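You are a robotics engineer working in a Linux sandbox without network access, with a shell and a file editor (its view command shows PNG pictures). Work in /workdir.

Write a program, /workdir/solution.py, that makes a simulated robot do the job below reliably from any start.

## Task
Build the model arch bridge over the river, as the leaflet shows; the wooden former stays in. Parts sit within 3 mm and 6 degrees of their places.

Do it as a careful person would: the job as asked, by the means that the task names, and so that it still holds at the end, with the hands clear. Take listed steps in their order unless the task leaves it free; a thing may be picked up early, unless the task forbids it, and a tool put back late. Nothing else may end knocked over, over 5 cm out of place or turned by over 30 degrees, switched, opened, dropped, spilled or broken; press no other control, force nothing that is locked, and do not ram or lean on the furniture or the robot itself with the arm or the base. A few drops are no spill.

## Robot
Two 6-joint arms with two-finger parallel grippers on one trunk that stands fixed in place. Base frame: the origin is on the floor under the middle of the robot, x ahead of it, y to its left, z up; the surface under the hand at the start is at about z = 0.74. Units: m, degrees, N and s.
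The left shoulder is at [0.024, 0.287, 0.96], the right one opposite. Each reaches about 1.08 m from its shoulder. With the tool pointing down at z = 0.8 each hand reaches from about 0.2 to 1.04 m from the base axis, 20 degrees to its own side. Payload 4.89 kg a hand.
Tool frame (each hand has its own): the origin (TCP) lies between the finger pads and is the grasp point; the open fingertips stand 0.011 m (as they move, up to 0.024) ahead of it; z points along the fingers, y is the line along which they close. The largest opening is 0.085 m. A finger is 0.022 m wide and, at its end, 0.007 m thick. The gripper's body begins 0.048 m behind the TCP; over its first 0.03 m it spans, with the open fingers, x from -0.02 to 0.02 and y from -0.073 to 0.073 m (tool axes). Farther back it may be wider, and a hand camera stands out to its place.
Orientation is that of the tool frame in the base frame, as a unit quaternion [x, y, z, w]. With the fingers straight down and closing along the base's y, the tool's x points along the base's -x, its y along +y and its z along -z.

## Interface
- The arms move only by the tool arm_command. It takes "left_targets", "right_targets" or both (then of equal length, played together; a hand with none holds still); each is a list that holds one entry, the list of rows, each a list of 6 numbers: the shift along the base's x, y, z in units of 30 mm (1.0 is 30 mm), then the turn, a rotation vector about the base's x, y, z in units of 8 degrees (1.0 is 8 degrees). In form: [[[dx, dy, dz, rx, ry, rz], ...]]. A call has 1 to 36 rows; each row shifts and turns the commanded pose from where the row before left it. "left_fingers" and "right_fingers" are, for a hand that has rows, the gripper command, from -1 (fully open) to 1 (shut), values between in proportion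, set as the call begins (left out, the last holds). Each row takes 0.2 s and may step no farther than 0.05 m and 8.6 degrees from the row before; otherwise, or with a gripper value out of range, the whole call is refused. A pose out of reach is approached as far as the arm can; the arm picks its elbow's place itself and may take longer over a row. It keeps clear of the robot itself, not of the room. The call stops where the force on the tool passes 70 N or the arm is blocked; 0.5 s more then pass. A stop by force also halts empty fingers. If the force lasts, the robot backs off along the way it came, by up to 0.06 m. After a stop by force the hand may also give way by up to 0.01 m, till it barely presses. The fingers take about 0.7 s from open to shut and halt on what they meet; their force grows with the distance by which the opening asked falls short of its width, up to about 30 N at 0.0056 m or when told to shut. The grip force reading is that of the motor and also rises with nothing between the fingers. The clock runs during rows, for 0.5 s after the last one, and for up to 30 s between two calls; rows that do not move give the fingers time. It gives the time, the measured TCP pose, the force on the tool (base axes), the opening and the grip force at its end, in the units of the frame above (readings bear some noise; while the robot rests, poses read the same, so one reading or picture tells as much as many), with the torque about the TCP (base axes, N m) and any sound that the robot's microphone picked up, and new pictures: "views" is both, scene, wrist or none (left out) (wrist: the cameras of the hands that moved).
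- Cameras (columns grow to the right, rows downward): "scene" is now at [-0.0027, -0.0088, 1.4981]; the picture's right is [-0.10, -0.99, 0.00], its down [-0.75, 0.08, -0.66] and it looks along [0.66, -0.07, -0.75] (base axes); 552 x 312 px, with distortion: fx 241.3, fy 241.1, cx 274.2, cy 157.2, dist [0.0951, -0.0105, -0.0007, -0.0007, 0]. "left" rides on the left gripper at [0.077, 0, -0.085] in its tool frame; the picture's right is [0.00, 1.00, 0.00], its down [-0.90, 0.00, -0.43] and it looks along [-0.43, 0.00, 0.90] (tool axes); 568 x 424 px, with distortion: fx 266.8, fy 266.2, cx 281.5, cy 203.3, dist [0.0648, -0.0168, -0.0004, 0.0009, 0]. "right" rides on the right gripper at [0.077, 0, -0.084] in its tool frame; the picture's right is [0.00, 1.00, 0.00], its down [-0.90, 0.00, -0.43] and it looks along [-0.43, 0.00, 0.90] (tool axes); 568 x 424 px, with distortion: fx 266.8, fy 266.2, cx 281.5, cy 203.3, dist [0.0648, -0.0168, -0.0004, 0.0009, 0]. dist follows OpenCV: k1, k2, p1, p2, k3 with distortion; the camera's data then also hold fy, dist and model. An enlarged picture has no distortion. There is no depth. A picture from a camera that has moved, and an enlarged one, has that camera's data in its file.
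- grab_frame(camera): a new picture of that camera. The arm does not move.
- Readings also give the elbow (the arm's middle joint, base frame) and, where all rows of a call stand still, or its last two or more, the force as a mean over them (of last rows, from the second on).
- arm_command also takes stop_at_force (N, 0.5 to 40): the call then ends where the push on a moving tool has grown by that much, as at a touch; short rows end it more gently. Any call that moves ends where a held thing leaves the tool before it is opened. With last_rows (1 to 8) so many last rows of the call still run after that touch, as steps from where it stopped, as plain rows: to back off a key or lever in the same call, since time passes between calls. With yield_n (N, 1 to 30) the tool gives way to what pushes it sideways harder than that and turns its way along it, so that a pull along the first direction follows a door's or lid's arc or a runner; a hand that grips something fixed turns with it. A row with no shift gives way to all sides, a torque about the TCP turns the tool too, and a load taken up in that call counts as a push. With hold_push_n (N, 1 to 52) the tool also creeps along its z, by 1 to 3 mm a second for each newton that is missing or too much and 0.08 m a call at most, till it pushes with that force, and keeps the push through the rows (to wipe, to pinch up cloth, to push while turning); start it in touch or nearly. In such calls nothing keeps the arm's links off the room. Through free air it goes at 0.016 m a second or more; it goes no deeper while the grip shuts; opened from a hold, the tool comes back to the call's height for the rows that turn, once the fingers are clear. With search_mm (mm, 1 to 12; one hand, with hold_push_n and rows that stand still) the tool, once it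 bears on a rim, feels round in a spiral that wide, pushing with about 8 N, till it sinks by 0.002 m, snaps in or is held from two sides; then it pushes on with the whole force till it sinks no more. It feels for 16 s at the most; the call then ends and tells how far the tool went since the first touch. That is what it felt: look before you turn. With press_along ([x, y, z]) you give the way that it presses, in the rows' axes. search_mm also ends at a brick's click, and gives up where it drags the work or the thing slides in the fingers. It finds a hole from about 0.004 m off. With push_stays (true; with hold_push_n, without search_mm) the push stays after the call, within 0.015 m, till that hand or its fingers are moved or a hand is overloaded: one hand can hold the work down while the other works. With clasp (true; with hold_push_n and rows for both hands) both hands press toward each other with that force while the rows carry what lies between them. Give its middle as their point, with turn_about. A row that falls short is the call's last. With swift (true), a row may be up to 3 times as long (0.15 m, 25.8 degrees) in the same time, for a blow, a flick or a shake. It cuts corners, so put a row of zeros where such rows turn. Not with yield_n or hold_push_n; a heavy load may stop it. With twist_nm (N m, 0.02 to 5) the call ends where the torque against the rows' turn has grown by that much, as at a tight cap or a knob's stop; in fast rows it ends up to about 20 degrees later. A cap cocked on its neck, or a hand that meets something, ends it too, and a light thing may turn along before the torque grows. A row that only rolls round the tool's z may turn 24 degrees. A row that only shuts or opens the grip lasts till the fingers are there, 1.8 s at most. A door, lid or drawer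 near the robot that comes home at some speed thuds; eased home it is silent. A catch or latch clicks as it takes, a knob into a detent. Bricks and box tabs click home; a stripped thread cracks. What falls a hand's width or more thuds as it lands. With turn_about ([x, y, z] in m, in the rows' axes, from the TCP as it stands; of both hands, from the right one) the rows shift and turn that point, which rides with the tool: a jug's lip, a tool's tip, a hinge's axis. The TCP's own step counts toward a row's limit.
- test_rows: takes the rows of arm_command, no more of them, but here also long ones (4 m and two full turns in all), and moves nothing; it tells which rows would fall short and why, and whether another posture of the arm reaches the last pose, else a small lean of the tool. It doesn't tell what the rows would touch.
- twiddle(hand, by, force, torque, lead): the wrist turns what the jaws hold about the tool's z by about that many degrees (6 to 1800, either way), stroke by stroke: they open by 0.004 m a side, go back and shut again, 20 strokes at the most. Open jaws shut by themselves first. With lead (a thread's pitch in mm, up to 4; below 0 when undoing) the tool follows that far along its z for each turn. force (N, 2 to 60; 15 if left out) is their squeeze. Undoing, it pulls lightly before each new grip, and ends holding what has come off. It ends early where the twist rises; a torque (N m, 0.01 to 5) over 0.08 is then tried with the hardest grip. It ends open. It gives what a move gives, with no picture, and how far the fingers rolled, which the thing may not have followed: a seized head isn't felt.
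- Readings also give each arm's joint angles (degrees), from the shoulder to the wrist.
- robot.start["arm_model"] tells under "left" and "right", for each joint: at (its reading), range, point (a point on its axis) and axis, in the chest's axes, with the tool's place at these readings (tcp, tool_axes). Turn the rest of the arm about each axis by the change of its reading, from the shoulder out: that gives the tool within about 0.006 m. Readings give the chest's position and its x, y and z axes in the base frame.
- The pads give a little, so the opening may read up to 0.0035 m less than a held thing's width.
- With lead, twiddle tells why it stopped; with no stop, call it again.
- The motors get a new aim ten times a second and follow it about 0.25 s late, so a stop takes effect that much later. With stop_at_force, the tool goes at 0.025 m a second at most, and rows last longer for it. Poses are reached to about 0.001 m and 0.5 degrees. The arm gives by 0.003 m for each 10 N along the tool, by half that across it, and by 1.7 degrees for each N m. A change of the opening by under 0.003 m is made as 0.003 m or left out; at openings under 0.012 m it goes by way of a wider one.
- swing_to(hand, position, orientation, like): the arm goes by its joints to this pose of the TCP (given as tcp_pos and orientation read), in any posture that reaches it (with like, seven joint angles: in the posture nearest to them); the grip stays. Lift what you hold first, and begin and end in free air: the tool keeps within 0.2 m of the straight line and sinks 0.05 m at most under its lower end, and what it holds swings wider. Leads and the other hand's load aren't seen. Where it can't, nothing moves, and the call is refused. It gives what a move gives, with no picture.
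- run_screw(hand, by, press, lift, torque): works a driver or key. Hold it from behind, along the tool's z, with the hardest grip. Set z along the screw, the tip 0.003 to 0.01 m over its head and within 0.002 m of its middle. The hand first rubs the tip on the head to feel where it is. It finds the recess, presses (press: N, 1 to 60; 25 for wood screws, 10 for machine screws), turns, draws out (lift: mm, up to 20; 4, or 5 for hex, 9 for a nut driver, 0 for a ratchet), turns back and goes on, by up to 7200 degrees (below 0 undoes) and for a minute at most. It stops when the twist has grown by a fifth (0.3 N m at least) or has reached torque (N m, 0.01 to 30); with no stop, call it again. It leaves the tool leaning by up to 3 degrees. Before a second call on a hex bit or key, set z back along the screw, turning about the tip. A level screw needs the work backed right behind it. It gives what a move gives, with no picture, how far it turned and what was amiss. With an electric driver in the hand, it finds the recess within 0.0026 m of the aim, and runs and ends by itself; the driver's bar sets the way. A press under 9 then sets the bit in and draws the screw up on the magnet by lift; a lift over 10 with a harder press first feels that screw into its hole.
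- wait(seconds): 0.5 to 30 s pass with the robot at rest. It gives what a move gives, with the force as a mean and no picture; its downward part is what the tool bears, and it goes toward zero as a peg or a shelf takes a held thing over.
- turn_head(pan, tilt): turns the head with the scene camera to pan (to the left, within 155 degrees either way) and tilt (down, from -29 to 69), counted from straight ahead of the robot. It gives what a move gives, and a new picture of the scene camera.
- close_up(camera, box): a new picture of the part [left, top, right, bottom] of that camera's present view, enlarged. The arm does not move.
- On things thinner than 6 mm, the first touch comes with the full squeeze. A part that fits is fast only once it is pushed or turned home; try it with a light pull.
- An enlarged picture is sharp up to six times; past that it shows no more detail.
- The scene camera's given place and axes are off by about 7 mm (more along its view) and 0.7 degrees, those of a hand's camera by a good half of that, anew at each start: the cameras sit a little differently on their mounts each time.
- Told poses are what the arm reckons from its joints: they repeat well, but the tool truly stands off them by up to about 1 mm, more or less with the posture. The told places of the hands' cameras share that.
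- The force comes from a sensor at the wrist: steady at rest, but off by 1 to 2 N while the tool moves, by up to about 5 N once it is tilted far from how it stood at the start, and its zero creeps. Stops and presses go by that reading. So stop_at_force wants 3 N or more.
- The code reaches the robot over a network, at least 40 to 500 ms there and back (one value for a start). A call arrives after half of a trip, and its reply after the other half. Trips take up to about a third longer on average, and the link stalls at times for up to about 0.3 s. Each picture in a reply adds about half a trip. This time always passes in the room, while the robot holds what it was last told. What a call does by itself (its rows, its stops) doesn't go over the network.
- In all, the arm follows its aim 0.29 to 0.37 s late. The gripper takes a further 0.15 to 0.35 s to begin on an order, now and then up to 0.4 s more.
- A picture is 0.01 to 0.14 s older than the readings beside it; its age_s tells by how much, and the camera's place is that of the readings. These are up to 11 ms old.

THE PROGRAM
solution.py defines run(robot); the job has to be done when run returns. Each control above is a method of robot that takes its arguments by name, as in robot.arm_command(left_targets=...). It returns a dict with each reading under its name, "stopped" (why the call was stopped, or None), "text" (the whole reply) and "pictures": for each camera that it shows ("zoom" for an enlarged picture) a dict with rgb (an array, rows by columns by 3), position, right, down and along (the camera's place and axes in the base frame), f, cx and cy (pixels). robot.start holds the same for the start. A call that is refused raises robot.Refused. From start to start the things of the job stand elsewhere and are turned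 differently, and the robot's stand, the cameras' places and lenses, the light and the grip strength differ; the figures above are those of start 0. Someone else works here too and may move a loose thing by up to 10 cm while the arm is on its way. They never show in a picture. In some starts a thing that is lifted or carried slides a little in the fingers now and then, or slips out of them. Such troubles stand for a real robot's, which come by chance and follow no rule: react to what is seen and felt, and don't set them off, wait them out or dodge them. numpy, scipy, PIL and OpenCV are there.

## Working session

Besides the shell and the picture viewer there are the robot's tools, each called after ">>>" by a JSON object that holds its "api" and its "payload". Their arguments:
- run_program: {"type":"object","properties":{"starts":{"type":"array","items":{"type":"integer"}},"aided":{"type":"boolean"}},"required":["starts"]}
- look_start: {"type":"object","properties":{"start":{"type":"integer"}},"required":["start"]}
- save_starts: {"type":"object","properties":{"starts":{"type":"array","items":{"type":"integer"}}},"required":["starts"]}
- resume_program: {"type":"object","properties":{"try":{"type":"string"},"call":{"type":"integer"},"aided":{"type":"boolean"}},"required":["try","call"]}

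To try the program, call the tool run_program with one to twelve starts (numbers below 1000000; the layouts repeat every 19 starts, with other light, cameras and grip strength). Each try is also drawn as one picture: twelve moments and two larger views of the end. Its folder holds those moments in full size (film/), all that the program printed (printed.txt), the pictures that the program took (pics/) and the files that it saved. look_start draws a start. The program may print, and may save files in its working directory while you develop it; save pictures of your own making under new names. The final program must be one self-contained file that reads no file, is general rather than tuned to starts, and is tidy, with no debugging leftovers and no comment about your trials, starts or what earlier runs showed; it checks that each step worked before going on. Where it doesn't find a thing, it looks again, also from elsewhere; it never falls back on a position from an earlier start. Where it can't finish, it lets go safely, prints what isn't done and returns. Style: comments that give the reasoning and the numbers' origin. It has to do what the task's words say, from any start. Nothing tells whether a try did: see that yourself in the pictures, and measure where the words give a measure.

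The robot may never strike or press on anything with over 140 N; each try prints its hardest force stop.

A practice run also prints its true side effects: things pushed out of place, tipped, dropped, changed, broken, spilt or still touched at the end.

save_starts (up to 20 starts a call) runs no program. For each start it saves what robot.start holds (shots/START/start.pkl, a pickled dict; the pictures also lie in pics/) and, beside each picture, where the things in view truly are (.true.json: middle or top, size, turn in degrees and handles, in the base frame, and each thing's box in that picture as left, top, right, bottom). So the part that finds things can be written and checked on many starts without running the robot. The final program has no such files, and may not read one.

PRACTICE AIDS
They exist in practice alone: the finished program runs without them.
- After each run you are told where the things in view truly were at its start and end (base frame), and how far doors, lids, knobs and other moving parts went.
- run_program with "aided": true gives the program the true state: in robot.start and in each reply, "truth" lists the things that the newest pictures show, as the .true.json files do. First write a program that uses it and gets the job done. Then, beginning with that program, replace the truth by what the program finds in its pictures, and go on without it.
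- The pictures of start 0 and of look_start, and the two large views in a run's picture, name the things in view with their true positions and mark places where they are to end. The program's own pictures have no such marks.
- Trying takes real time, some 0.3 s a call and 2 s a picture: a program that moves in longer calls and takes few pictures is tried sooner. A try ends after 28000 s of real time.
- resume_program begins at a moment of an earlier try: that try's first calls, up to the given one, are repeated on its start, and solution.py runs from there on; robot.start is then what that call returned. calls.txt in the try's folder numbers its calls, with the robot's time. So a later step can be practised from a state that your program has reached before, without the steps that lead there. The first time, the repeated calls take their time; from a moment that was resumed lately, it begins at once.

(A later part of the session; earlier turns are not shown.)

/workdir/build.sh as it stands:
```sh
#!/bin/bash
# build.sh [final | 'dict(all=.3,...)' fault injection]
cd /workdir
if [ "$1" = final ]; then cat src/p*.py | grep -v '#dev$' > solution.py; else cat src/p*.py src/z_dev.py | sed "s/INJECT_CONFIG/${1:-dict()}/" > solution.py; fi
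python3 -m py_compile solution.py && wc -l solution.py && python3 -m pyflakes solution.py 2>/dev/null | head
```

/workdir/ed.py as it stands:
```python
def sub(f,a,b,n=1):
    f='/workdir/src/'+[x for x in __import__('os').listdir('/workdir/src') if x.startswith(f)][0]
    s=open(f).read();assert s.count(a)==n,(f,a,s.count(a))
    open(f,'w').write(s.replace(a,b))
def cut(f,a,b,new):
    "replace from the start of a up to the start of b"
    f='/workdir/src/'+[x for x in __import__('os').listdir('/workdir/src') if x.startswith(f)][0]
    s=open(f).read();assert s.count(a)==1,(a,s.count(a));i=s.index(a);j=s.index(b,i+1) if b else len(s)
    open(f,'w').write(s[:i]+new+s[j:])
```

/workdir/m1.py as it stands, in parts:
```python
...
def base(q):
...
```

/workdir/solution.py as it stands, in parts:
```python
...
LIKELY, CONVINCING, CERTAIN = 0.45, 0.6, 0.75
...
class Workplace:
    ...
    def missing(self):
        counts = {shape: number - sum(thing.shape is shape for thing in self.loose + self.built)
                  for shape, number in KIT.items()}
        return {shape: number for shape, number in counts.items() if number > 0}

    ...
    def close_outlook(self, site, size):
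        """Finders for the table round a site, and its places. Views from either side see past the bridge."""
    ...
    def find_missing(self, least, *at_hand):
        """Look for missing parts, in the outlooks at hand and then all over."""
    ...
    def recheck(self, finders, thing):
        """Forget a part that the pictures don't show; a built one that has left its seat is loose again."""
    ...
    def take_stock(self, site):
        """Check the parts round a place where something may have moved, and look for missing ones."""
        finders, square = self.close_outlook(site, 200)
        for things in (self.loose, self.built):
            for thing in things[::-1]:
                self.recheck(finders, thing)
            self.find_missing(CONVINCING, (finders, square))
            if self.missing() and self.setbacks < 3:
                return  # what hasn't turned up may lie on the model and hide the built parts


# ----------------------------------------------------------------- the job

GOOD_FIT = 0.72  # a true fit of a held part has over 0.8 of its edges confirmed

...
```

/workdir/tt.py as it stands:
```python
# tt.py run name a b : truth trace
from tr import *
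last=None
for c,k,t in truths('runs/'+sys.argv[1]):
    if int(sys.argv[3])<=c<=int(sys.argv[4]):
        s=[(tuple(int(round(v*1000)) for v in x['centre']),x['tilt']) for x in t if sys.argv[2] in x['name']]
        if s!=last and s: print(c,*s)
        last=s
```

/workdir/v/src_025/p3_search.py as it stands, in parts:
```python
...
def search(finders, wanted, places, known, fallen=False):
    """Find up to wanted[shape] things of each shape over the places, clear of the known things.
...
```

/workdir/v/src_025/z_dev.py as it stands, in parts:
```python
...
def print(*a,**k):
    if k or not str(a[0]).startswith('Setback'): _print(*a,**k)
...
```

```bash
cd /workdir && grep -n "" runs/026_start65/log.txt | sed -n '/^[0-9]*:\[25[0-9] /,/^[0-9]*:\[32[0-9] /p' | grep -v -e overhead -e placedhead -e "recheck .* False" -e guides | cut -c1-190; python3 tt.py 026_start65 spandrel 250 325; echo; grep -E "^\[(37[4-9]|38[0-9]|39[0-5]) " runs/026_start66/log.txt | grep -v -e overhead -e guides | cut -c1-170
```

```text
147:[252 705s 704r] over #68 [-0.16 -0.07 -0.   -0.07 -0.79  0.14] 0.84
149:[254 716s 715r] seat [ 0.76 -0.03 -0.56 -0.3  -0.06 -0.07] [-0.3  0.1  4.9]
151:[260 724s 723r] placed #70 0.91 0.98 [ 0.81  0.36 -0.1 ] [ 0.09 -0.17  0.08]
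153:[260 724s 725r] move spandrel left [698.97 337.72 762.2 ] 0 0.00 to [754.49  52.12 791.45] [-0.  0. -1.] [ 0. -0. -1.] 57.40 57.40
154:[262 732s 730r] confirm #72 0.84 0.85 [ 0.79  0.01 -0.11]
155:[265 739s 735r] shut 43.10 43.40 [0.1 0.9 1.2] [ 0.08  0.38 -0.34 -0.12 -0.01 -0.08]
156:[266 743s 740r] stopped left stopped in row 7 (left hand): the held thing left the tool; the comman [-0.1  0.8  0.7] [705.75 316.55 879.84] 32.90
157:[266 743s 740r] TROUBLE the spandrel is no longer in the fingers
158:[282 773s 761r] stock #73 grey [123.66 116.36 110.45] site [695.66 315.94 739.45] 4 5
159:[282 773s 761r] stock #74 grey [141.85 130.41 122.78] site [695.66 315.94 739.45] 4 5
160:[282 773s 761r] stock #75 grey [117.27 111.47 105.57] site [695.66 315.94 739.45] 4 5
166:[282 773s 786r] missing #76 spandrel 0.80 [768. 362. 781.]; [7]
169:[282 773s 790r] recheck arch segment True 0.73 0.98 0.00 0.00 0.00 True
171:[282 773s 792r] recheck arch segment True 0.80 0.43 0.00 0.00 0.00 True
172:[282 773s 793r] recheck arch segment True 0.78 1.23 0.00 0.00 0.00 True
173:[282 773s 797r] move spandrel left [767.65 362.12 780.52] 7 21.13 to [554.8  280.39 739.64] [-0.21  0.52 -0.83] [-0.72  0.41 -0.56] 57.40 57.40
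174:[285 815s 819r] confirm #77 0.68 0.76 [-0.45 -0.15 -0.69]
175:[288 824s 824r] shut 43.10 43.40 [0.3 0.2 0.9] [-0.31  0.31 -0.64  0.05  0.06 -0.04]
176:[289 826s 826r] stopped left stopped in row 5 (left hand): the held thing left the tool; the comman [0.4 0.3 0.4] [769.05 349.85 858.94] 28.30
177:[289 826s 826r] TROUBLE the spandrel is no longer in the fingers
178:[310 867s 855r] stock #78 grey [123.66 116.36 110.45] site [764.6  360.97 739.45] 4 5
179:[310 867s 855r] stock #79 grey [141.85 130.41 122.78] site [764.6  360.97 739.45] 4 5
180:[310 867s 855r] stock #80 grey [117.27 111.47 105.57] site [764.6  360.97 739.45] 4 5
186:[310 867s 892r] missing #81 spandrel 0.79 [768. 362. 781.]; [7]
189:[310 867s 896r] recheck arch segment True 0.73 0.94 0.00 0.00 0.00 True
191:[310 867s 898r] recheck arch segment True 0.82 0.22 0.00 0.00 0.00 True
192:[310 867s 898r] recheck arch segment True 0.78 0.76 0.00 0.00 0.00 True
193:[310 867s 899r] move spandrel left [754.67 188.12 814.2 ] 0 6.91 to [554.69 200.39 739.44] [-0.   -0.14 -0.99] [-0.12 -0.07 -0.99] 57.40 57.40
194:[312 906s 917r] confirm #82 0.92 0.93 [0.72 0.58 0.14]
195:[315 913s 922r] shut 43.10 43.40 [-0.9  0.5  1.4] [ 0.67  0.47 -0.33 -0.03 -0.06  0.19]
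197:[318 919s 933r] over #83 [-1.31  0.76  1.1  -0.17 -0.97  0.3 ] 0.84
199:[320 929s 943r] seat [ 0.67  0.13 -0.66  0.15 -0.34  0.05] [ 0.  -0.2  6.4]
250 ((700, 337, 763), 0) ((755, 189, 837), 0)
253 ((700, 337, 763), 0) ((756, 188, 829), 1)
254 ((700, 337, 763), 0) ((756, 188, 815), 1)
256 ((700, 337, 763), 0) ((756, 188, 815), 0)
265 ((700, 338, 763), 0) ((756, 188, 815), 0)
266 ((768, 361, 782), 90) ((756, 188, 815), 0)
288 ((767, 361, 782), 90) ((756, 188, 815), 0)
289 ((768, 362, 782), 90) ((756, 188, 815), 0)
316 ((768, 362, 782), 90) ((555, 201, 784), 0)
318 ((768, 362, 782), 90) ((556, 201, 784), 0)
319 ((768, 362, 782), 90) ((554, 199, 778), 1)
320 ((768, 362, 782), 90) ((555, 199, 763), 0)

[374 978s 982r] stock #100 grey [97.16 82.36 76.11] site [514.61  24.5  740.39] 4 0
[374 978s 982r] stock #101 grey [107.86  99.26  94.79] site [514.61  24.5  740.39] 4 0
[374 978s 982r] stock #102 grey [109.78  97.53  94.47] site [514.61  24.5  740.39] 4 0
[374 978s 993r] missing #103 tree 0.72 [487. -50. 755.]; [1]
[378 978s 1002r] missing #104 tree 0.76 [487. -49. 755.]; [1]
[378 978s 1002r] recheck tree True 0.00 0.00 0.84 11.65 10.91 False
[378 978s 1004r] recheck parapet True 0.75 0.95 0.77 14.42 4.64 False
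[378 978s 1005r] recheck parapet True 0.20 0.04 0.98 5.46 2.52 False
[378 978s 1006r] recheck keystone True 0.96 0.21 0.00 0.00 0.00 True
[378 978s 1006r] recheck arch segment True 0.80 0.30 0.00 0.00 0.00 True
[378 978s 1007r] recheck arch segment True 0.74 0.30 0.00 0.00 0.00 True
[378 978s 1007r] recheck arch segment True 0.77 0.54 0.00 0.00 0.00 True
[378 978s 1008r] recheck arch segment True 0.89 0.36 0.00 0.00 0.00 True
[378 978s 1028r] move parapet left [732.44  20.61 850.42] 0 5.02 to [734.99  20.61 835.69] [ 0.05 -0.07 -1.  ] [ 0.    0.01 -1.  ] 22.50 22.50
[381 1024s 1045r] confirm #105 0.48 0.59 [2.01 1.74 1.93]
[381 1024s 1045r] TROUBLE the parapet isn't where it was thought to be
[395 1054s 1064r] stock #106 grey [97.16 82.36 76.11] site [732.44  20.61 740.39] 4 1
[395 1054s 1064r] stock #107 grey [107.86  99.26  94.79] site [732.44  20.61 740.39] 4 1
[395 1054s 1064r] stock #108 grey [109.78  97.53  94.47] site [732.44  20.61 740.39] 4 1
[395 1054s 1064r] recheck tree False 0.75 1.03 0.91 0.20 0.17 False
[395 1054s 1086r] missing #109 parapet 0.87 [737.  21. 847.]; [0]
[395 1054s 1086r] recheck tree True 0.63 2.05 0.93 0.64 0.23 False
[395 1054s 1088r] recheck parapet True 0.83 2.82 0.86 2.11 2.03 False
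[395 1054s 1088r] recheck keystone True 0.96 0.21 0.00 0.00 0.00 True
[395 1054s 1089r] recheck arch segment True 0.82 0.29 0.00 0.00 0.00 True
[395 1054s 1089r] recheck arch segment True 0.71 0.30 0.00 0.00 0.00 True
[395 1054s 1090r] recheck arch segment True 0.84 0.25 0.00 0.00 0.00 True
[395 1054s 1090r] recheck arch segment True 0.87 0.22 0.00 0.00 0.00 True
[395 1054s 1108r] move tree left [486.82 -49.41 754.68] 1 20.01 to [515.09 -19.89 740.37] [ 0.26  0.77 -0.58] [-0.14  0.54 -0.83] 43.80 43.80
```

```bash
cd /workdir && grep -E "^\[(282|310) " runs/026_start65/log.txt | grep "True" | cut -c1-170; python3 - <<'E'
import glob,re,numpy as np
# rechecks of built parts, by the site's distance from the base
rows=[]
for d in sorted(glob.glob('/workdir/runs/02[0-6]_*')):
    B=None;site=None
    for l in open(d+'/log.txt'):
        m=re.search(r'mounts \[.*?\] \S+ \[(.*?)\]',l)
        if m: B=np.array(m.group(1).split(),float)
        m=re.search(r'stock #.* site \[(.*?)\]',l)
        if m: site=np.array(m.group(1).split(),float)
        m=re.search(r'recheck (.*) True (\S+) (\S+) (\S+) (\S+) (\S+) (\w+)',l)
        if m and B is not None:
            n=m.group(1);s,sh,es,ap,mid=map(float,m.groups()[1:6]);cov=m.group(7)=='True'
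            gone=sh>.15 and s<(.3 if cov or sh<1.5 else .5);moved=s>.6 and (cov or sh>.7) and (ap>4.2 or ('seg' in n or 'key' in n) and mid>2.4)
            rows.append((np.linalg.norm((site-B)[:2]),gone,moved,ap))
            if gone or moved: print(d[-11:],l[1:l.index(' ')],n,'dist %.0f'%rows[-1][0],s,sh,es,ap,mid,cov)
R=np.array(rows)
for a,b in((0,30),(30,120),(120,200),(200,999)):
    k=(R[:,0]>=a)&(R[:,0]<b);print(a,b,k.sum(),R[k,1].sum(),R[k,2].sum(),np.percentile(R[k,3],[50,90,97]))
E
grep -n "^LIKELY\|^CONVINCING\|^CERTAIN\|CONVINCING =\|LIKELY =\|LIKELY," src/*.py
```

```text
[282 773s 788r] recheck spandrel True 0.81 2.88 0.84 1.10 0.82 False
[282 773s 789r] recheck keystone True 0.94 2.29 0.94 1.04 0.87 False
[282 773s 790r] recheck arch segment True 0.73 0.98 0.00 0.00 0.00 True
[282 773s 791r] recheck arch segment True 0.70 1.69 0.79 1.44 0.23 False
[282 773s 792r] recheck arch segment True 0.80 0.43 0.00 0.00 0.00 True
[282 773s 793r] recheck arch segment True 0.78 1.23 0.00 0.00 0.00 True
[310 867s 895r] recheck spandrel True 0.79 2.93 0.84 1.01 0.98 False
[310 867s 895r] recheck keystone True 0.93 1.86 0.99 1.34 1.19 False
[310 867s 896r] recheck arch segment True 0.73 0.94 0.00 0.00 0.00 True
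[310 867s 897r] recheck arch segment True 0.73 1.00 0.83 3.19 2.67 False
[310 867s 898r] recheck arch segment True 0.82 0.22 0.00 0.00 0.00 True
[310 867s 898r] recheck arch segment True 0.78 0.76 0.00 0.00 0.00 True
src/p3_search.py:177:LIKELY, CONVINCING, CERTAIN = 0.45, 0.6, 0.75Traceback (most recent call last):
  File "<stdin>", line 6, in <module>
FileNotFoundError: [Errno 2] No such file or directory: '/workdir/runs/021_start37/log.txt'
```

```bash
cd /workdir && cat > t37.py <<'E'
import glob,re,numpy as np,os
rows=[]
for d in sorted(glob.glob('/workdir/runs/02[0-9]_*')):
    B=None;site=None
    if not os.path.exists(d+'/log.txt'): continue
    for l in open(d+'/log.txt'):
        m=re.search(r'mounts \[.*?\] \S+ \[(.*?)\]',l)
        if m: B=np.array(m.group(1).split(),float)
        m=re.search(r'stock #.* site \[(.*?)\]',l)
        if m: site=np.array(m.group(1).split(),float)
        m=re.search(r'recheck (.*) True (\S+) (\S+) (\S+) (\S+) (\S+) (\w+)',l)
        if m and B is not None:
            n=m.group(1);s,sh,es,ap,mid=map(float,m.groups()[1:6]);cov=m.group(7)=='True'
            gone=sh>.15 and s<(.3 if cov or sh<1.5 else .45);moved=s>.6 and (cov or sh>.7) and (ap>4.2 or ('seg' in n or 'key' in n) and mid>2.4)
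            rows.append((np.linalg.norm((site-B)[:2]),gone,moved,ap,mid if ('seg' in n or 'key' in n) and not cov and sh>.7 else np.nan))
            if gone or moved: print(d[-11:],l[1:l.index(' ')],n,'dist %.0f'%rows[-1][0],s,sh,es,ap,mid,cov)
R=np.array(rows)
for a,b in((0,30),(30,120),(120,200),(200,999)):
    k=(R[:,0]>=a)&(R[:,0]<b);print(a,b,k.sum(),R[k,1].sum(),R[k,2].sum(),np.percentile(R[k,3],[50,90,97]),np.nanpercentile(R[k,4],[50,90,100]))
E
python3 t37.py
```

```text
022_start41 247 keystone dist 59 0.16 0.58 0.49 12.25 12.06 True
022_start41 247 arch segment dist 59 0.85 1.53 0.95 13.36 12.99 True
022_start41 282 arch segment dist 0 0.71 2.09 0.6 16.75 16.67 True
022_start43 324 arch segment dist 160 0.7 2.72 0.8 6.05 5.35 False
022_start44 291 keystone dist 36 0.28 2.99 0.54 4.42 2.15 False
022_start44 350 arch segment dist 0 0.77 2.99 0.85 3.86 3.2 False
023_start52 488 tree dist 101 0.73 1.44 0.87 10.44 5.06 False
023_start53 246 arch segment dist 371 0.75 1.0 0.83 3.51 2.83 False
023_start53 442 tree dist 101 0.75 1.86 0.89 10.79 5.04 False
025_start49 273 keystone dist 5 0.9 2.09 0.94 12.09 11.95 True
025_start49 273 arch segment dist 5 0.72 1.0 0.9 6.7 6.65 True
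025_start49 273 arch segment dist 5 0.87 1.24 0.9 10.98 10.67 True
025_start58 507 tree dist 101 0.76 1.91 0.92 11.11 5.15 False
025_start59 389 tree dist 101 0.77 1.91 0.89 10.94 5.04 False
025_start60 366 parapet dist 343 0.67 0.85 0.75 6.39 2.31 False
026_start65 310 arch segment dist 241 0.73 1.0 0.83 3.19 2.67 False
026_start66 378 parapet dist 252 0.75 0.95 0.77 14.42 4.64 False
0 30 531 0.0 5.0 [0.   1.88 2.76] [1.43 2.04 3.2 ]
30 120 266 2.0 5.0 [0.    1.775 2.724] [1.105 1.57  2.15 ]
120 200 151 0.0 1.0 [0.   1.89 2.4 ] [0.925 1.479 5.35 ]
200 999 181 0.0 4.0 [0.    1.87  3.422] [0.88 1.64 2.83]
```

```bash
cd /workdir && python3 - <<'E'
from ed import *
cut('p6','''        finders, square = self.close_outlook(site, 200)
        for things in''','''

# ----------------------------------------------------------------- the job''','''        finders, square = self.close_outlook(site, 200)
        for thing in self.loose[::-1]:
            self.recheck(finders, thing)
        self.find_missing(CONVINCING, (finders, square))
        # What hasn't turned up may lie on the model and hide the built parts.
        if self.built and (self.setbacks > 2 or not self.missing()):
            if norm((site - self.base.middle)[:2]) > 150:  # from there the hands didn't see all of the model
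                finders, square = self.close_outlook(self.base.middle, 200)
            for thing in self.built[::-1]:
                self.recheck(finders, thing)
            self.find_missing(CONVINCING, (finders, square))
''')
E
./build.sh final && sed -n 1,400p solution.py
```

```text
2235 solution.py
"""Build the model arch bridge in the leaflet's order.

The head camera finds the base, the parts and the things round them. The hand
cameras are calibrated on the base and then measure each part on the table, in
the fingers and in its place. All of this matches solid models to the edges
and colours in enlarged pictures. Grasps and ways are checked against the same
models, and a part is let go only when the arm has felt it at seat height.

Lengths are in mm, angles in degrees, and poses are 4 x 4 matrices.
"""
import functools
import heapq
import itertools
from dataclasses import dataclass, field

import cv2
import numpy as np
from numpy.linalg import inv, norm
from scipy.ndimage import gaussian_filter1d
from scipy.spatial import ConvexHull, KDTree
from scipy.spatial.transform import Rotation

TABLE = 740.0  # the table's height as the task gives it; refined on the base
X, Y, Z = np.eye(3)


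# ------------------------------------------------------------------- poses

def pose(position=(0, 0, 0), rotation=np.eye(3)):
    matrix = np.eye(4)
    matrix[:3, :3], matrix[:3, 3] = rotation, position
    return matrix


def shift(x=0.0, y=0.0, z=0.0):
    return pose((x, y, z))


def turn(vector):
    """The turn by a rotation vector in degrees."""
    return pose(rotation=cv2.Rodrigues(np.radians(np.asarray(vector, float)))[0])


def nudge(change):
    """The pose for three shifts and three turns."""
    return pose(change[:3]) @ turn(change[3:6])


def difference(start, end):
    """The shift and the turn, along the outer axes, from one pose to another."""
    rotation = Rotation.from_matrix(end[:3, :3] @ start[:3, :3].T)
    return np.r_[end[:3, 3] - start[:3, 3], rotation.as_rotvec(degrees=True)]


def apply(matrix, points):
    return np.asarray(points) @ matrix[:3, :3].T + matrix[:3, 3]


def unit(vector):
    return vector / (norm(vector, axis=-1, keepdims=True) + 1e-12)


def angle_between(one, other):
    return np.degrees(np.arccos(np.clip(one @ other, -1, 1)))


def upending(down):
    """The turn that brings the direction `down` to the bottom."""
    return turn(angle_between(down, -Z) * unit(np.cross(down, -Z) + 1e-7 * X))


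# ------------------------------------------------------------------ solids

def block(xs, ys, zs):
    return np.array(list(itertools.product(xs, ys, zs)), float)


def prism(profile, width):
    """A profile of (x, z) points, drawn out along y."""
    return np.array([(x, y, z) for x, z in profile for y in (-width / 2, width / 2)])


def mirrored(profile):
    return profile + [(-x, z) for x, z in profile]


def circle(x, y, z, radius, corners=24):
    angles = np.arange(corners) * 2 * np.pi / corners
    return np.c_[x + radius * np.cos(angles), y + radius * np.sin(angles), np.full(corners, z)]


def lathe(profile):
    """A profile of (radius, z) points, turned about z."""
    return np.vstack([circle(0, 0, z, radius) for radius, z in profile])


def rectangle(xs, ys, z):
    return block(xs, ys, [z])[[0, 1, 3, 2]]


def chamfered(corners, size):
    """A solid with its bottom edges broken."""
    low = corners[:, 2] == 0
    foot = corners[low] - size * np.sign(corners[low])
    return np.vstack([corners[~low], corners[low] + size * Z, foot])


def peg(x, z, length):
    """A square peg of 10 mm that tapers to 6 mm over its last 2 mm."""
    return np.vstack([block((x - 5, x + 5), (-5, 5), (z, z + length - 2)),
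                      block((x - 3, x + 3), (-3, 3), [z + length])])


def faces_of(corners):
    """The faces of a convex solid as rows (normal, offset), negative inside."""
    planes = ConvexHull(corners).equations
    return planes[np.unique(planes.round(3), axis=0, return_index=True)[1]]


def outside(solids, points):
    """How far points lie outside the nearest convex solid (too little near corners)."""
    return np.min([(points @ faces[:, :3].T + faces[:, 3]).max(-1) for faces in solids], axis=0)


def hidden(solids, points, eye):
    """Which points a convex solid screens from the eye; grazing by 0.2 mm doesn't count."""
    screened = np.zeros(len(points), bool)
    for faces in solids:
        height = points @ faces[:, :3].T + faces[:, 3] + 0.2
        rise = (eye - points) @ faces[:, :3].T + 1e-9
        crossing = -height / rise
        screened |= (np.where(rise < 0, crossing, 0).max(1).clip(0)
                     < np.where(rise > 0, crossing, 1).min(1).clip(None, 1))
    return screened


def spaced(start, end, step):
    """Points along a line, half a step clear of its ends."""
    count = max(1, round(norm(end - start) / step))
    return start + (np.arange(count)[:, None] + 0.5) / count * (end - start)


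class Shape:
    """A union of convex solids, sampled along its edges and over its faces.

    paint(point, normal) names a spot's material, or None where it has no one
    colour. marks are closed lines on its faces, such as a pocket's rim.
    grips are (closing axis, width, points to grip at), the usual one first.
    alike is the number of turns about z that look the same, 0 for any turn.
    """

    def __init__(self, name, solids, paint, marks=(), grips=(), alike=1):
        self.name, self.grips, self.alike = name, grips, alike
        self.solids = [faces_of(corners) for corners in solids]
        self.corners = np.vstack(solids)
        self.middle = (self.corners.min(0) + self.corners.max(0)) / 2
        self.radius = norm(self.corners - self.middle, axis=1).max()
        self._sample_edges(solids, marks, step=max(1.2, self.radius / 100))
        self._sample_faces(solids, paint, step=max(3.0, self.radius / 25))
        self.cloud = np.vstack([self.corners, self.edges[::2], self.spots])
        self.core = (self.spots - 3 * self.normals)[outside(self.solids, self.spots - 3 * self.normals) < -2.5]

    def _sample_edges(self, solids, marks, step):
        lines = []
        for corners, faces in zip(solids, self.solids):
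            touching = np.abs(corners @ faces[:, :3].T + faces[:, 3]) < 0.02
            for i, j in itertools.combinations(range(len(faces)), 2):
                ends = corners[touching[:, i] & touching[:, j]]
                if len(ends) > 1:
                    order = np.argsort(ends @ np.cross(faces[i, :3], faces[j, :3]))
                    lines.append((ends[order[0]], ends[order[-1]], faces[i, :3], faces[j, :3]))
        for line in marks:
            normal = unit(np.cross(line[1] - line[0], line[2] - line[1]))
            normal = normal * np.sign(normal @ (line[0] - self.middle))
            lines += [(first, last, normal, normal) for first, last in zip(line, np.roll(line, 1, axis=0))]
        rows = []
        for first, last, left, right in lines:
            # Long edges are sampled more thinly, or they would outvote a thing's ends.
            points = spaced(first, last, step * max(1, norm(last - first) / 30) ** 0.7)
            # Where two solids join flush, one side of their edge has no open face.
            beside = points[:, None] + 0.07 * np.array([left, right]) - 0.02 * np.array([right, left])
            rows += [(point, unit(last - first), left, right)
                     for point in points[outside(self.solids, beside).min(1) > 0.01]]
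        self.edges, self.ways, self.left, self.right = np.array(rows).transpose(1, 0, 2)
        # A bend of under 35 degrees shows only where it is part of the outline.
        bend = (self.left * self.right).sum(1)
        self.marked = bend > 0.9999
        self.gentle = (bend > np.cos(np.radians(35))) & ~self.marked

    def _sample_faces(self, solids, paint, step):
        rows = []
        for corners, faces in zip(solids, self.solids):
            for face in faces:
                rim = corners[np.abs(corners @ face[:3] + face[3]) < 0.02]
                u = unit(np.cross(face[:3], Z if abs(face[2]) < 0.99 else Y))
                v = np.cross(face[:3], u)
                across, up = (spaced(a * (rim @ a).min(), a * (rim @ a).max(), step) for a in (u, v))
                points = (across[:, None] + up).reshape(-1, 3) - face[3] * face[:3]
                points = points[(outside([faces], points) < 0.02)
                                & (outside(self.solids, points + 0.1 * face[:3]) > 0.05)]
                rows += [[point, face[:3]] for point in points]
        self.spots, self.normals = np.array(rows).transpose(1, 0, 2)
        self.materials = [paint(*row) for row in rows]

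    def showing(self, sight):
        """Which edge samples face an eye that lies along `sight` from them. Marks blur at under 15 degrees."""
        left, right = ((normals * unit(sight)).sum(-1) > 0.26 * self.marked for normals in (self.left, self.right))
        return np.where(self.gentle, left != right, left | right)


@dataclass(eq=False)
class Thing:
    shape: Shape
    pose: np.ndarray
    score: float = 0.0

    @property
    def middle(self):
        return apply(self.pose, self.shape.middle)

    @property
    def corners(self):
        return apply(self.pose, self.shape.corners)

    @property
    def cloud(self):
        return apply(self.pose, self.shape.cloud)


def apart(one, other):
    """How far the worst corner of a thing lies from any corner of another of its shape."""
    if one.shape.alike == 0:
        ends = one.shape.middle * [[0], [2]]
        return norm(apply(one.pose, ends) - apply(other.pose, ends), axis=1).max()
    return norm(one.corners[:, None] - other.corners, axis=2).min(1).max()


def overlap(one, other, depth=3):
    """Whether two things would reach deeper into each other than the errors of seeing explain."""
    if norm(one.middle - other.middle) > one.shape.radius + other.shape.radius:
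        return False
    return any(outside(a.shape.solids, apply(inv(a.pose) @ b.pose, b.shape.core)).min(initial=1) < 3 - depth
               for a, b in ((one, other), (other, one)))


def screened(points, eye, things):
    """Which of the points the things hide from an eye."""
    covered, ray = np.zeros(len(points), bool), unit(points.mean(0) - eye)
    spread = norm(np.cross(points - eye, ray), axis=1).max()
    for thing in things:
        if norm(np.cross(thing.middle - eye, ray)) < spread + thing.shape.radius:
            back = inv(thing.pose)
            covered[~covered] = hidden(thing.shape.solids, apply(back, points[~covered]), apply(back, eye))
    return covered


@functools.lru_cache(None)
def rests(shape):
    """The poses in which a shape can lie on a level top, the upright one first."""
    poses = [np.eye(4)]
    for *down, offset in faces_of(shape.corners):
        if down[2] < -0.999 or not (shape.alike or 0 < np.arctan2(down[1], down[0]) < 0.2):
            continue
        rest = upending(np.array(down))
        weight = apply(rest, shape.core.mean(0))
        rest = shift(-weight[0], -weight[1], -offset) @ rest
        corners = apply(rest, shape.corners)
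        margin = -ConvexHull(corners[corners[:, 2] < 0.05, :2]).equations[:, 2].max()
        # What tips over at under 5 degrees doesn't stay so after a fall.
        if margin > np.tan(np.radians(5)) * (weight[2] - offset):
            poses.append(rest)
    return poses


def rest_of(thing):
    """The number of the rest that is nearest to the way a thing lies."""
    up = thing.pose[2, :3]
    if not thing.shape.alike:
        up = np.array([-norm(up[:2]), 0, up[2]])
    return int(np.argmax([rest[2, :3] @ up for rest in rests(thing.shape)]))


def settled(thing, floor):
    """The thing as it comes to lie, in its nearest rest, on a level top at that height."""
    place = thing.pose
    if thing.shape.alike or not rest_of(thing):
        down = -place[:3, :3] @ rests(thing.shape)[rest_of(thing)][2, :3]
        place = pose(thing.middle) @ upending(down) @ shift(*-thing.middle) @ place
    return Thing(thing.shape, shift(z=floor - apply(place, thing.shape.corners)[:, 2].min()) @ place)


# ----------------------------------------------------------------- the kit
# All sizes were measured on the kit with the hand cameras, to about 0.3 mm.
# A part's x runs along the bridge (outward for abutment and spandrel), its y
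# across it, and z up from its bottom. The base's y points away from the trees.

def masonry(point, normal):
    """Brick on the sides and the outer end, plain stone elsewhere."""
    wall = abs(normal[1]) > 0.9 and abs(point[1]) > 20 or normal[0] > 0.9 and point[0] > 29
    return "brick" if wall and point[2] > 4 else "stone"


def voussoir(name, depth, paint):
    """One of the five wedges of the arch, lying on its inner face."""
    return Shape(name, [prism(mirrored([(11.8, 0), (15.6, 17.8)]), depth)], paint, alike=2,
                 grips=[(Y, depth, [(0, 0, 14)]),
                        (Z, 17.8, [(0, y, 8.9) for y in (0, -12, 12)]),
                        (X, 31.2, [(0, y, 15) for y in (0, -12, 12)])])


BASE = Shape(
    "base", [block((-122, 122), (-72, 48), (0, 13.5))],
    lambda p, n: "river" if abs(p[0]) < 42.2 and abs(p[1]) > 18 and n[2] > 0.9 else "grass",
    marks=[rectangle((-44.7, 44.7), (-16.7, 16.7), 13.5),
           rectangle((-42.2, 42.2), (-72, 48), 13.5)]
    + [rectangle((49.2 * side, 110.6 * side), (-22.7, 22.7), 13.5) for side in (-1, 1)]
    + [circle(92 * side, -54, 13.5, 4.75, 12) for side in (-1, 1)])
ABUTMENT = Shape(
    "abutment",
    [chamfered(prism([(-30.2, 0), (30.2, 0), (30.2, 44), (-14.4, 44), (-30.2, 35)], 43.8), 1.3),
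     peg(12, 44, 7)], masonry,
    grips=[(Y, 43.6, [(0, 0, 29), (12, 0, 29), (-12, 0, 29), (0, 0, 20)]),
           (X, 60.4, [(0, y, 27) for y in (0, -10, 10)]),
           (Z, 44, [(-5, y, 22) for y in (0, -10, 10)])])
FORMER = Shape(
    "former",
    [chamfered(prism(mirrored([(44, 0), (44, 8.5)]), 32), 1.3),
     prism(mirrored([(44, 8.5), (49.4, 32.3), (33.6, 49.9), (11.9, 59.6)]), 32)],
    lambda p, n: "wood" if abs(n[1]) < 0.9 or p[2] > 51 or p[2] < 7 else None, alike=2,
    grips=[(Y, 32, [(0, 0, 47), (-20, 0, 45), (20, 0, 45), (0, 0, 30)]),
           (Z, 59.6, [(0, y, 29.8) for y in (0, -6, 6)])])
SEGMENT = voussoir("arch segment", 43.2, lambda p, n: "tile" if n[2] > 0.9 or abs(n[1]) > 0.9 else "stone")
KEYSTONE = voussoir("keystone", 46.1, lambda p, n: "cream")
WEDGES = SEGMENT, KEYSTONE
SPANDREL = Shape(
    "spandrel",
    [prism([(-1.8, 0), (42, 0), (42, 36.5), (-23.2, 36.5), (-23.2, 23.9)], 43.4),
     prism([(-23.2, 23.9), (-23.2, 36.5), (-42, 36.5), (-42, 32.3)], 43.4),
     peg(24, 36.5, 9)], masonry,
    grips=[(Y, 43.4, [(10, 0, 24), (26, 0, 24), (-6, 0, 27), (14, 0, 16)]),
           (Z, 36.5, [(6, y, 18.25) for y in (0, -10, 10)])])
DECK = Shape(
    "deck", [block((-112, 112), (-27.5, 27.5), (0, 11.7))], lambda p, n: "road", alike=2,
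    marks=[rectangle((-100.7, 100.7), (15.4 * side, 24.6 * side), 11.7) for side in (-1, 1)]
    + [rectangle((86 * side, 98 * side), (-6, 6), z) for side in (-1, 1) for z in (0, 11.7)],
    grips=[(Y, 55, [(x, 0, 11.7) for x in (0, -30, 30, -60, 60, -90, 90)]),
           (Z, 11.7, [(x, y, 5.85) for x in (0, -60, 60) for y in (-22, 22)])])
PARAPET = Shape(
    "parapet", [chamfered(block((-100, 100), (-4.25, 4.25), (0, 21.7)), 1)],
    lambda p, n: "brick" if abs(n[1]) > 0.9 and 5 < p[2] < 19.2 else "stone", alike=2,
    marks=[rectangle((-100, 100), (5, 19.2), y)[:, (0, 2, 1)] for y in (-4.25, 4.25)],
    grips=[(Y, 8.5, [(x, 0, 19) for x in (0, -30, 30, -60, 60, -85, 85)]),
           (Z, 22, [(x, 0, 11) for x in (0, -60, 60)])])
TREE = Shape(
    "tree", [lathe([(3.1, 0), (4.2, 1), (4.2, 33)]),
             lathe([(4.2, 33), (13.9, 37.7), (14.9, 62), (10.1, 83.6), (2, 102)])],
    lambda p, n: "bark" if p[2] < 33 else "leaf", alike=0,
    grips=[(Y, 29.8, [(0, 0, 59)]), (Y, 8.4, [(0, 0, 19), (0, 0, 10)])])

# Things that have to stay untouched, measured with the head camera to about 2 mm:
# the trees' stand, the next kit's rack of walls, and the leaflet, which leans back.
STAND = Shape("tree stand", [block((-48, 48), (-16, 16), (0, 13.5))], lambda p, n: "wood",
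              marks=[circle(x, 0, 13.5, 4.75, 12) for x in (-30, 30)], alike=2)
RACK = Shape(
    "rack", [block((-86.5, 86.5), (-82, 82), (0, 12))]
    + [prism(mirrored([(35.5, 12), (35.5, 66), (8, 96)]), 6) + (42.5, y, 0) for y in (-70, 0, 70)]
    + [block((-77, -17), (y - 3, y + 3), (12, 64)) for y in (-70, -23, 23, 70)],
    lambda p, n: "wood" if p[2] <= 12 else "brick" if p[1] < 10 and p[0] > 0 and n[1] > 0.9 else None)
LEAN = turn(X * 30)
LEAFLET = Shape(
    "leaflet", [apply(LEAN, block((-211.5, 211.5), (-3, 0), (0, 305)))],
    lambda p, n: None if n[1] < 0.5 or p[2] > 235 else "white" if min(p[0] % 101, -p[0] % 101) < 5
    else "print" if abs(abs(p[0]) % 101 - 50) < 25 and abs(p[2] % 76.5 - 38) < 9 else None)


def over_base(points, margin):
    """Which points in the base's frame lie over it, with that much added all round."""
    return outside(BASE.solids, points * (1, 1, 0) + BASE.middle * Z) < margin


def arch(angle):
    """A wedge's seat: its inner face lies 56.5 mm from the arch's centre."""
    return shift(z=13.6) @ turn(Y * angle) @ shift(z=56.5)


def either_end(x, z):
    return [shift(x, 0, z), shift(-x, 0, z) @ turn(Z * 180)]


# The leaflet's steps: a part's shape and its seats in the base's frame.
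STEPS = [(ABUTMENT, either_end(80, 8)),
         (FORMER, [shift(z=10)]),
         (SEGMENT, [arch(48), arch(-48)]),
         (SEGMENT, [arch(24), arch(-24)]),
         (KEYSTONE, [arch(0)]),
         (SPANDREL, either_end(68, 52)),
         (DECK, [shift(z=88.4)]),
         (PARAPET, [shift(0, -20, 95.3), shift(0, 20, 95.3)]),
         (TREE, [shift(92, -54, 4), shift(-92, -54, 4)])]
```

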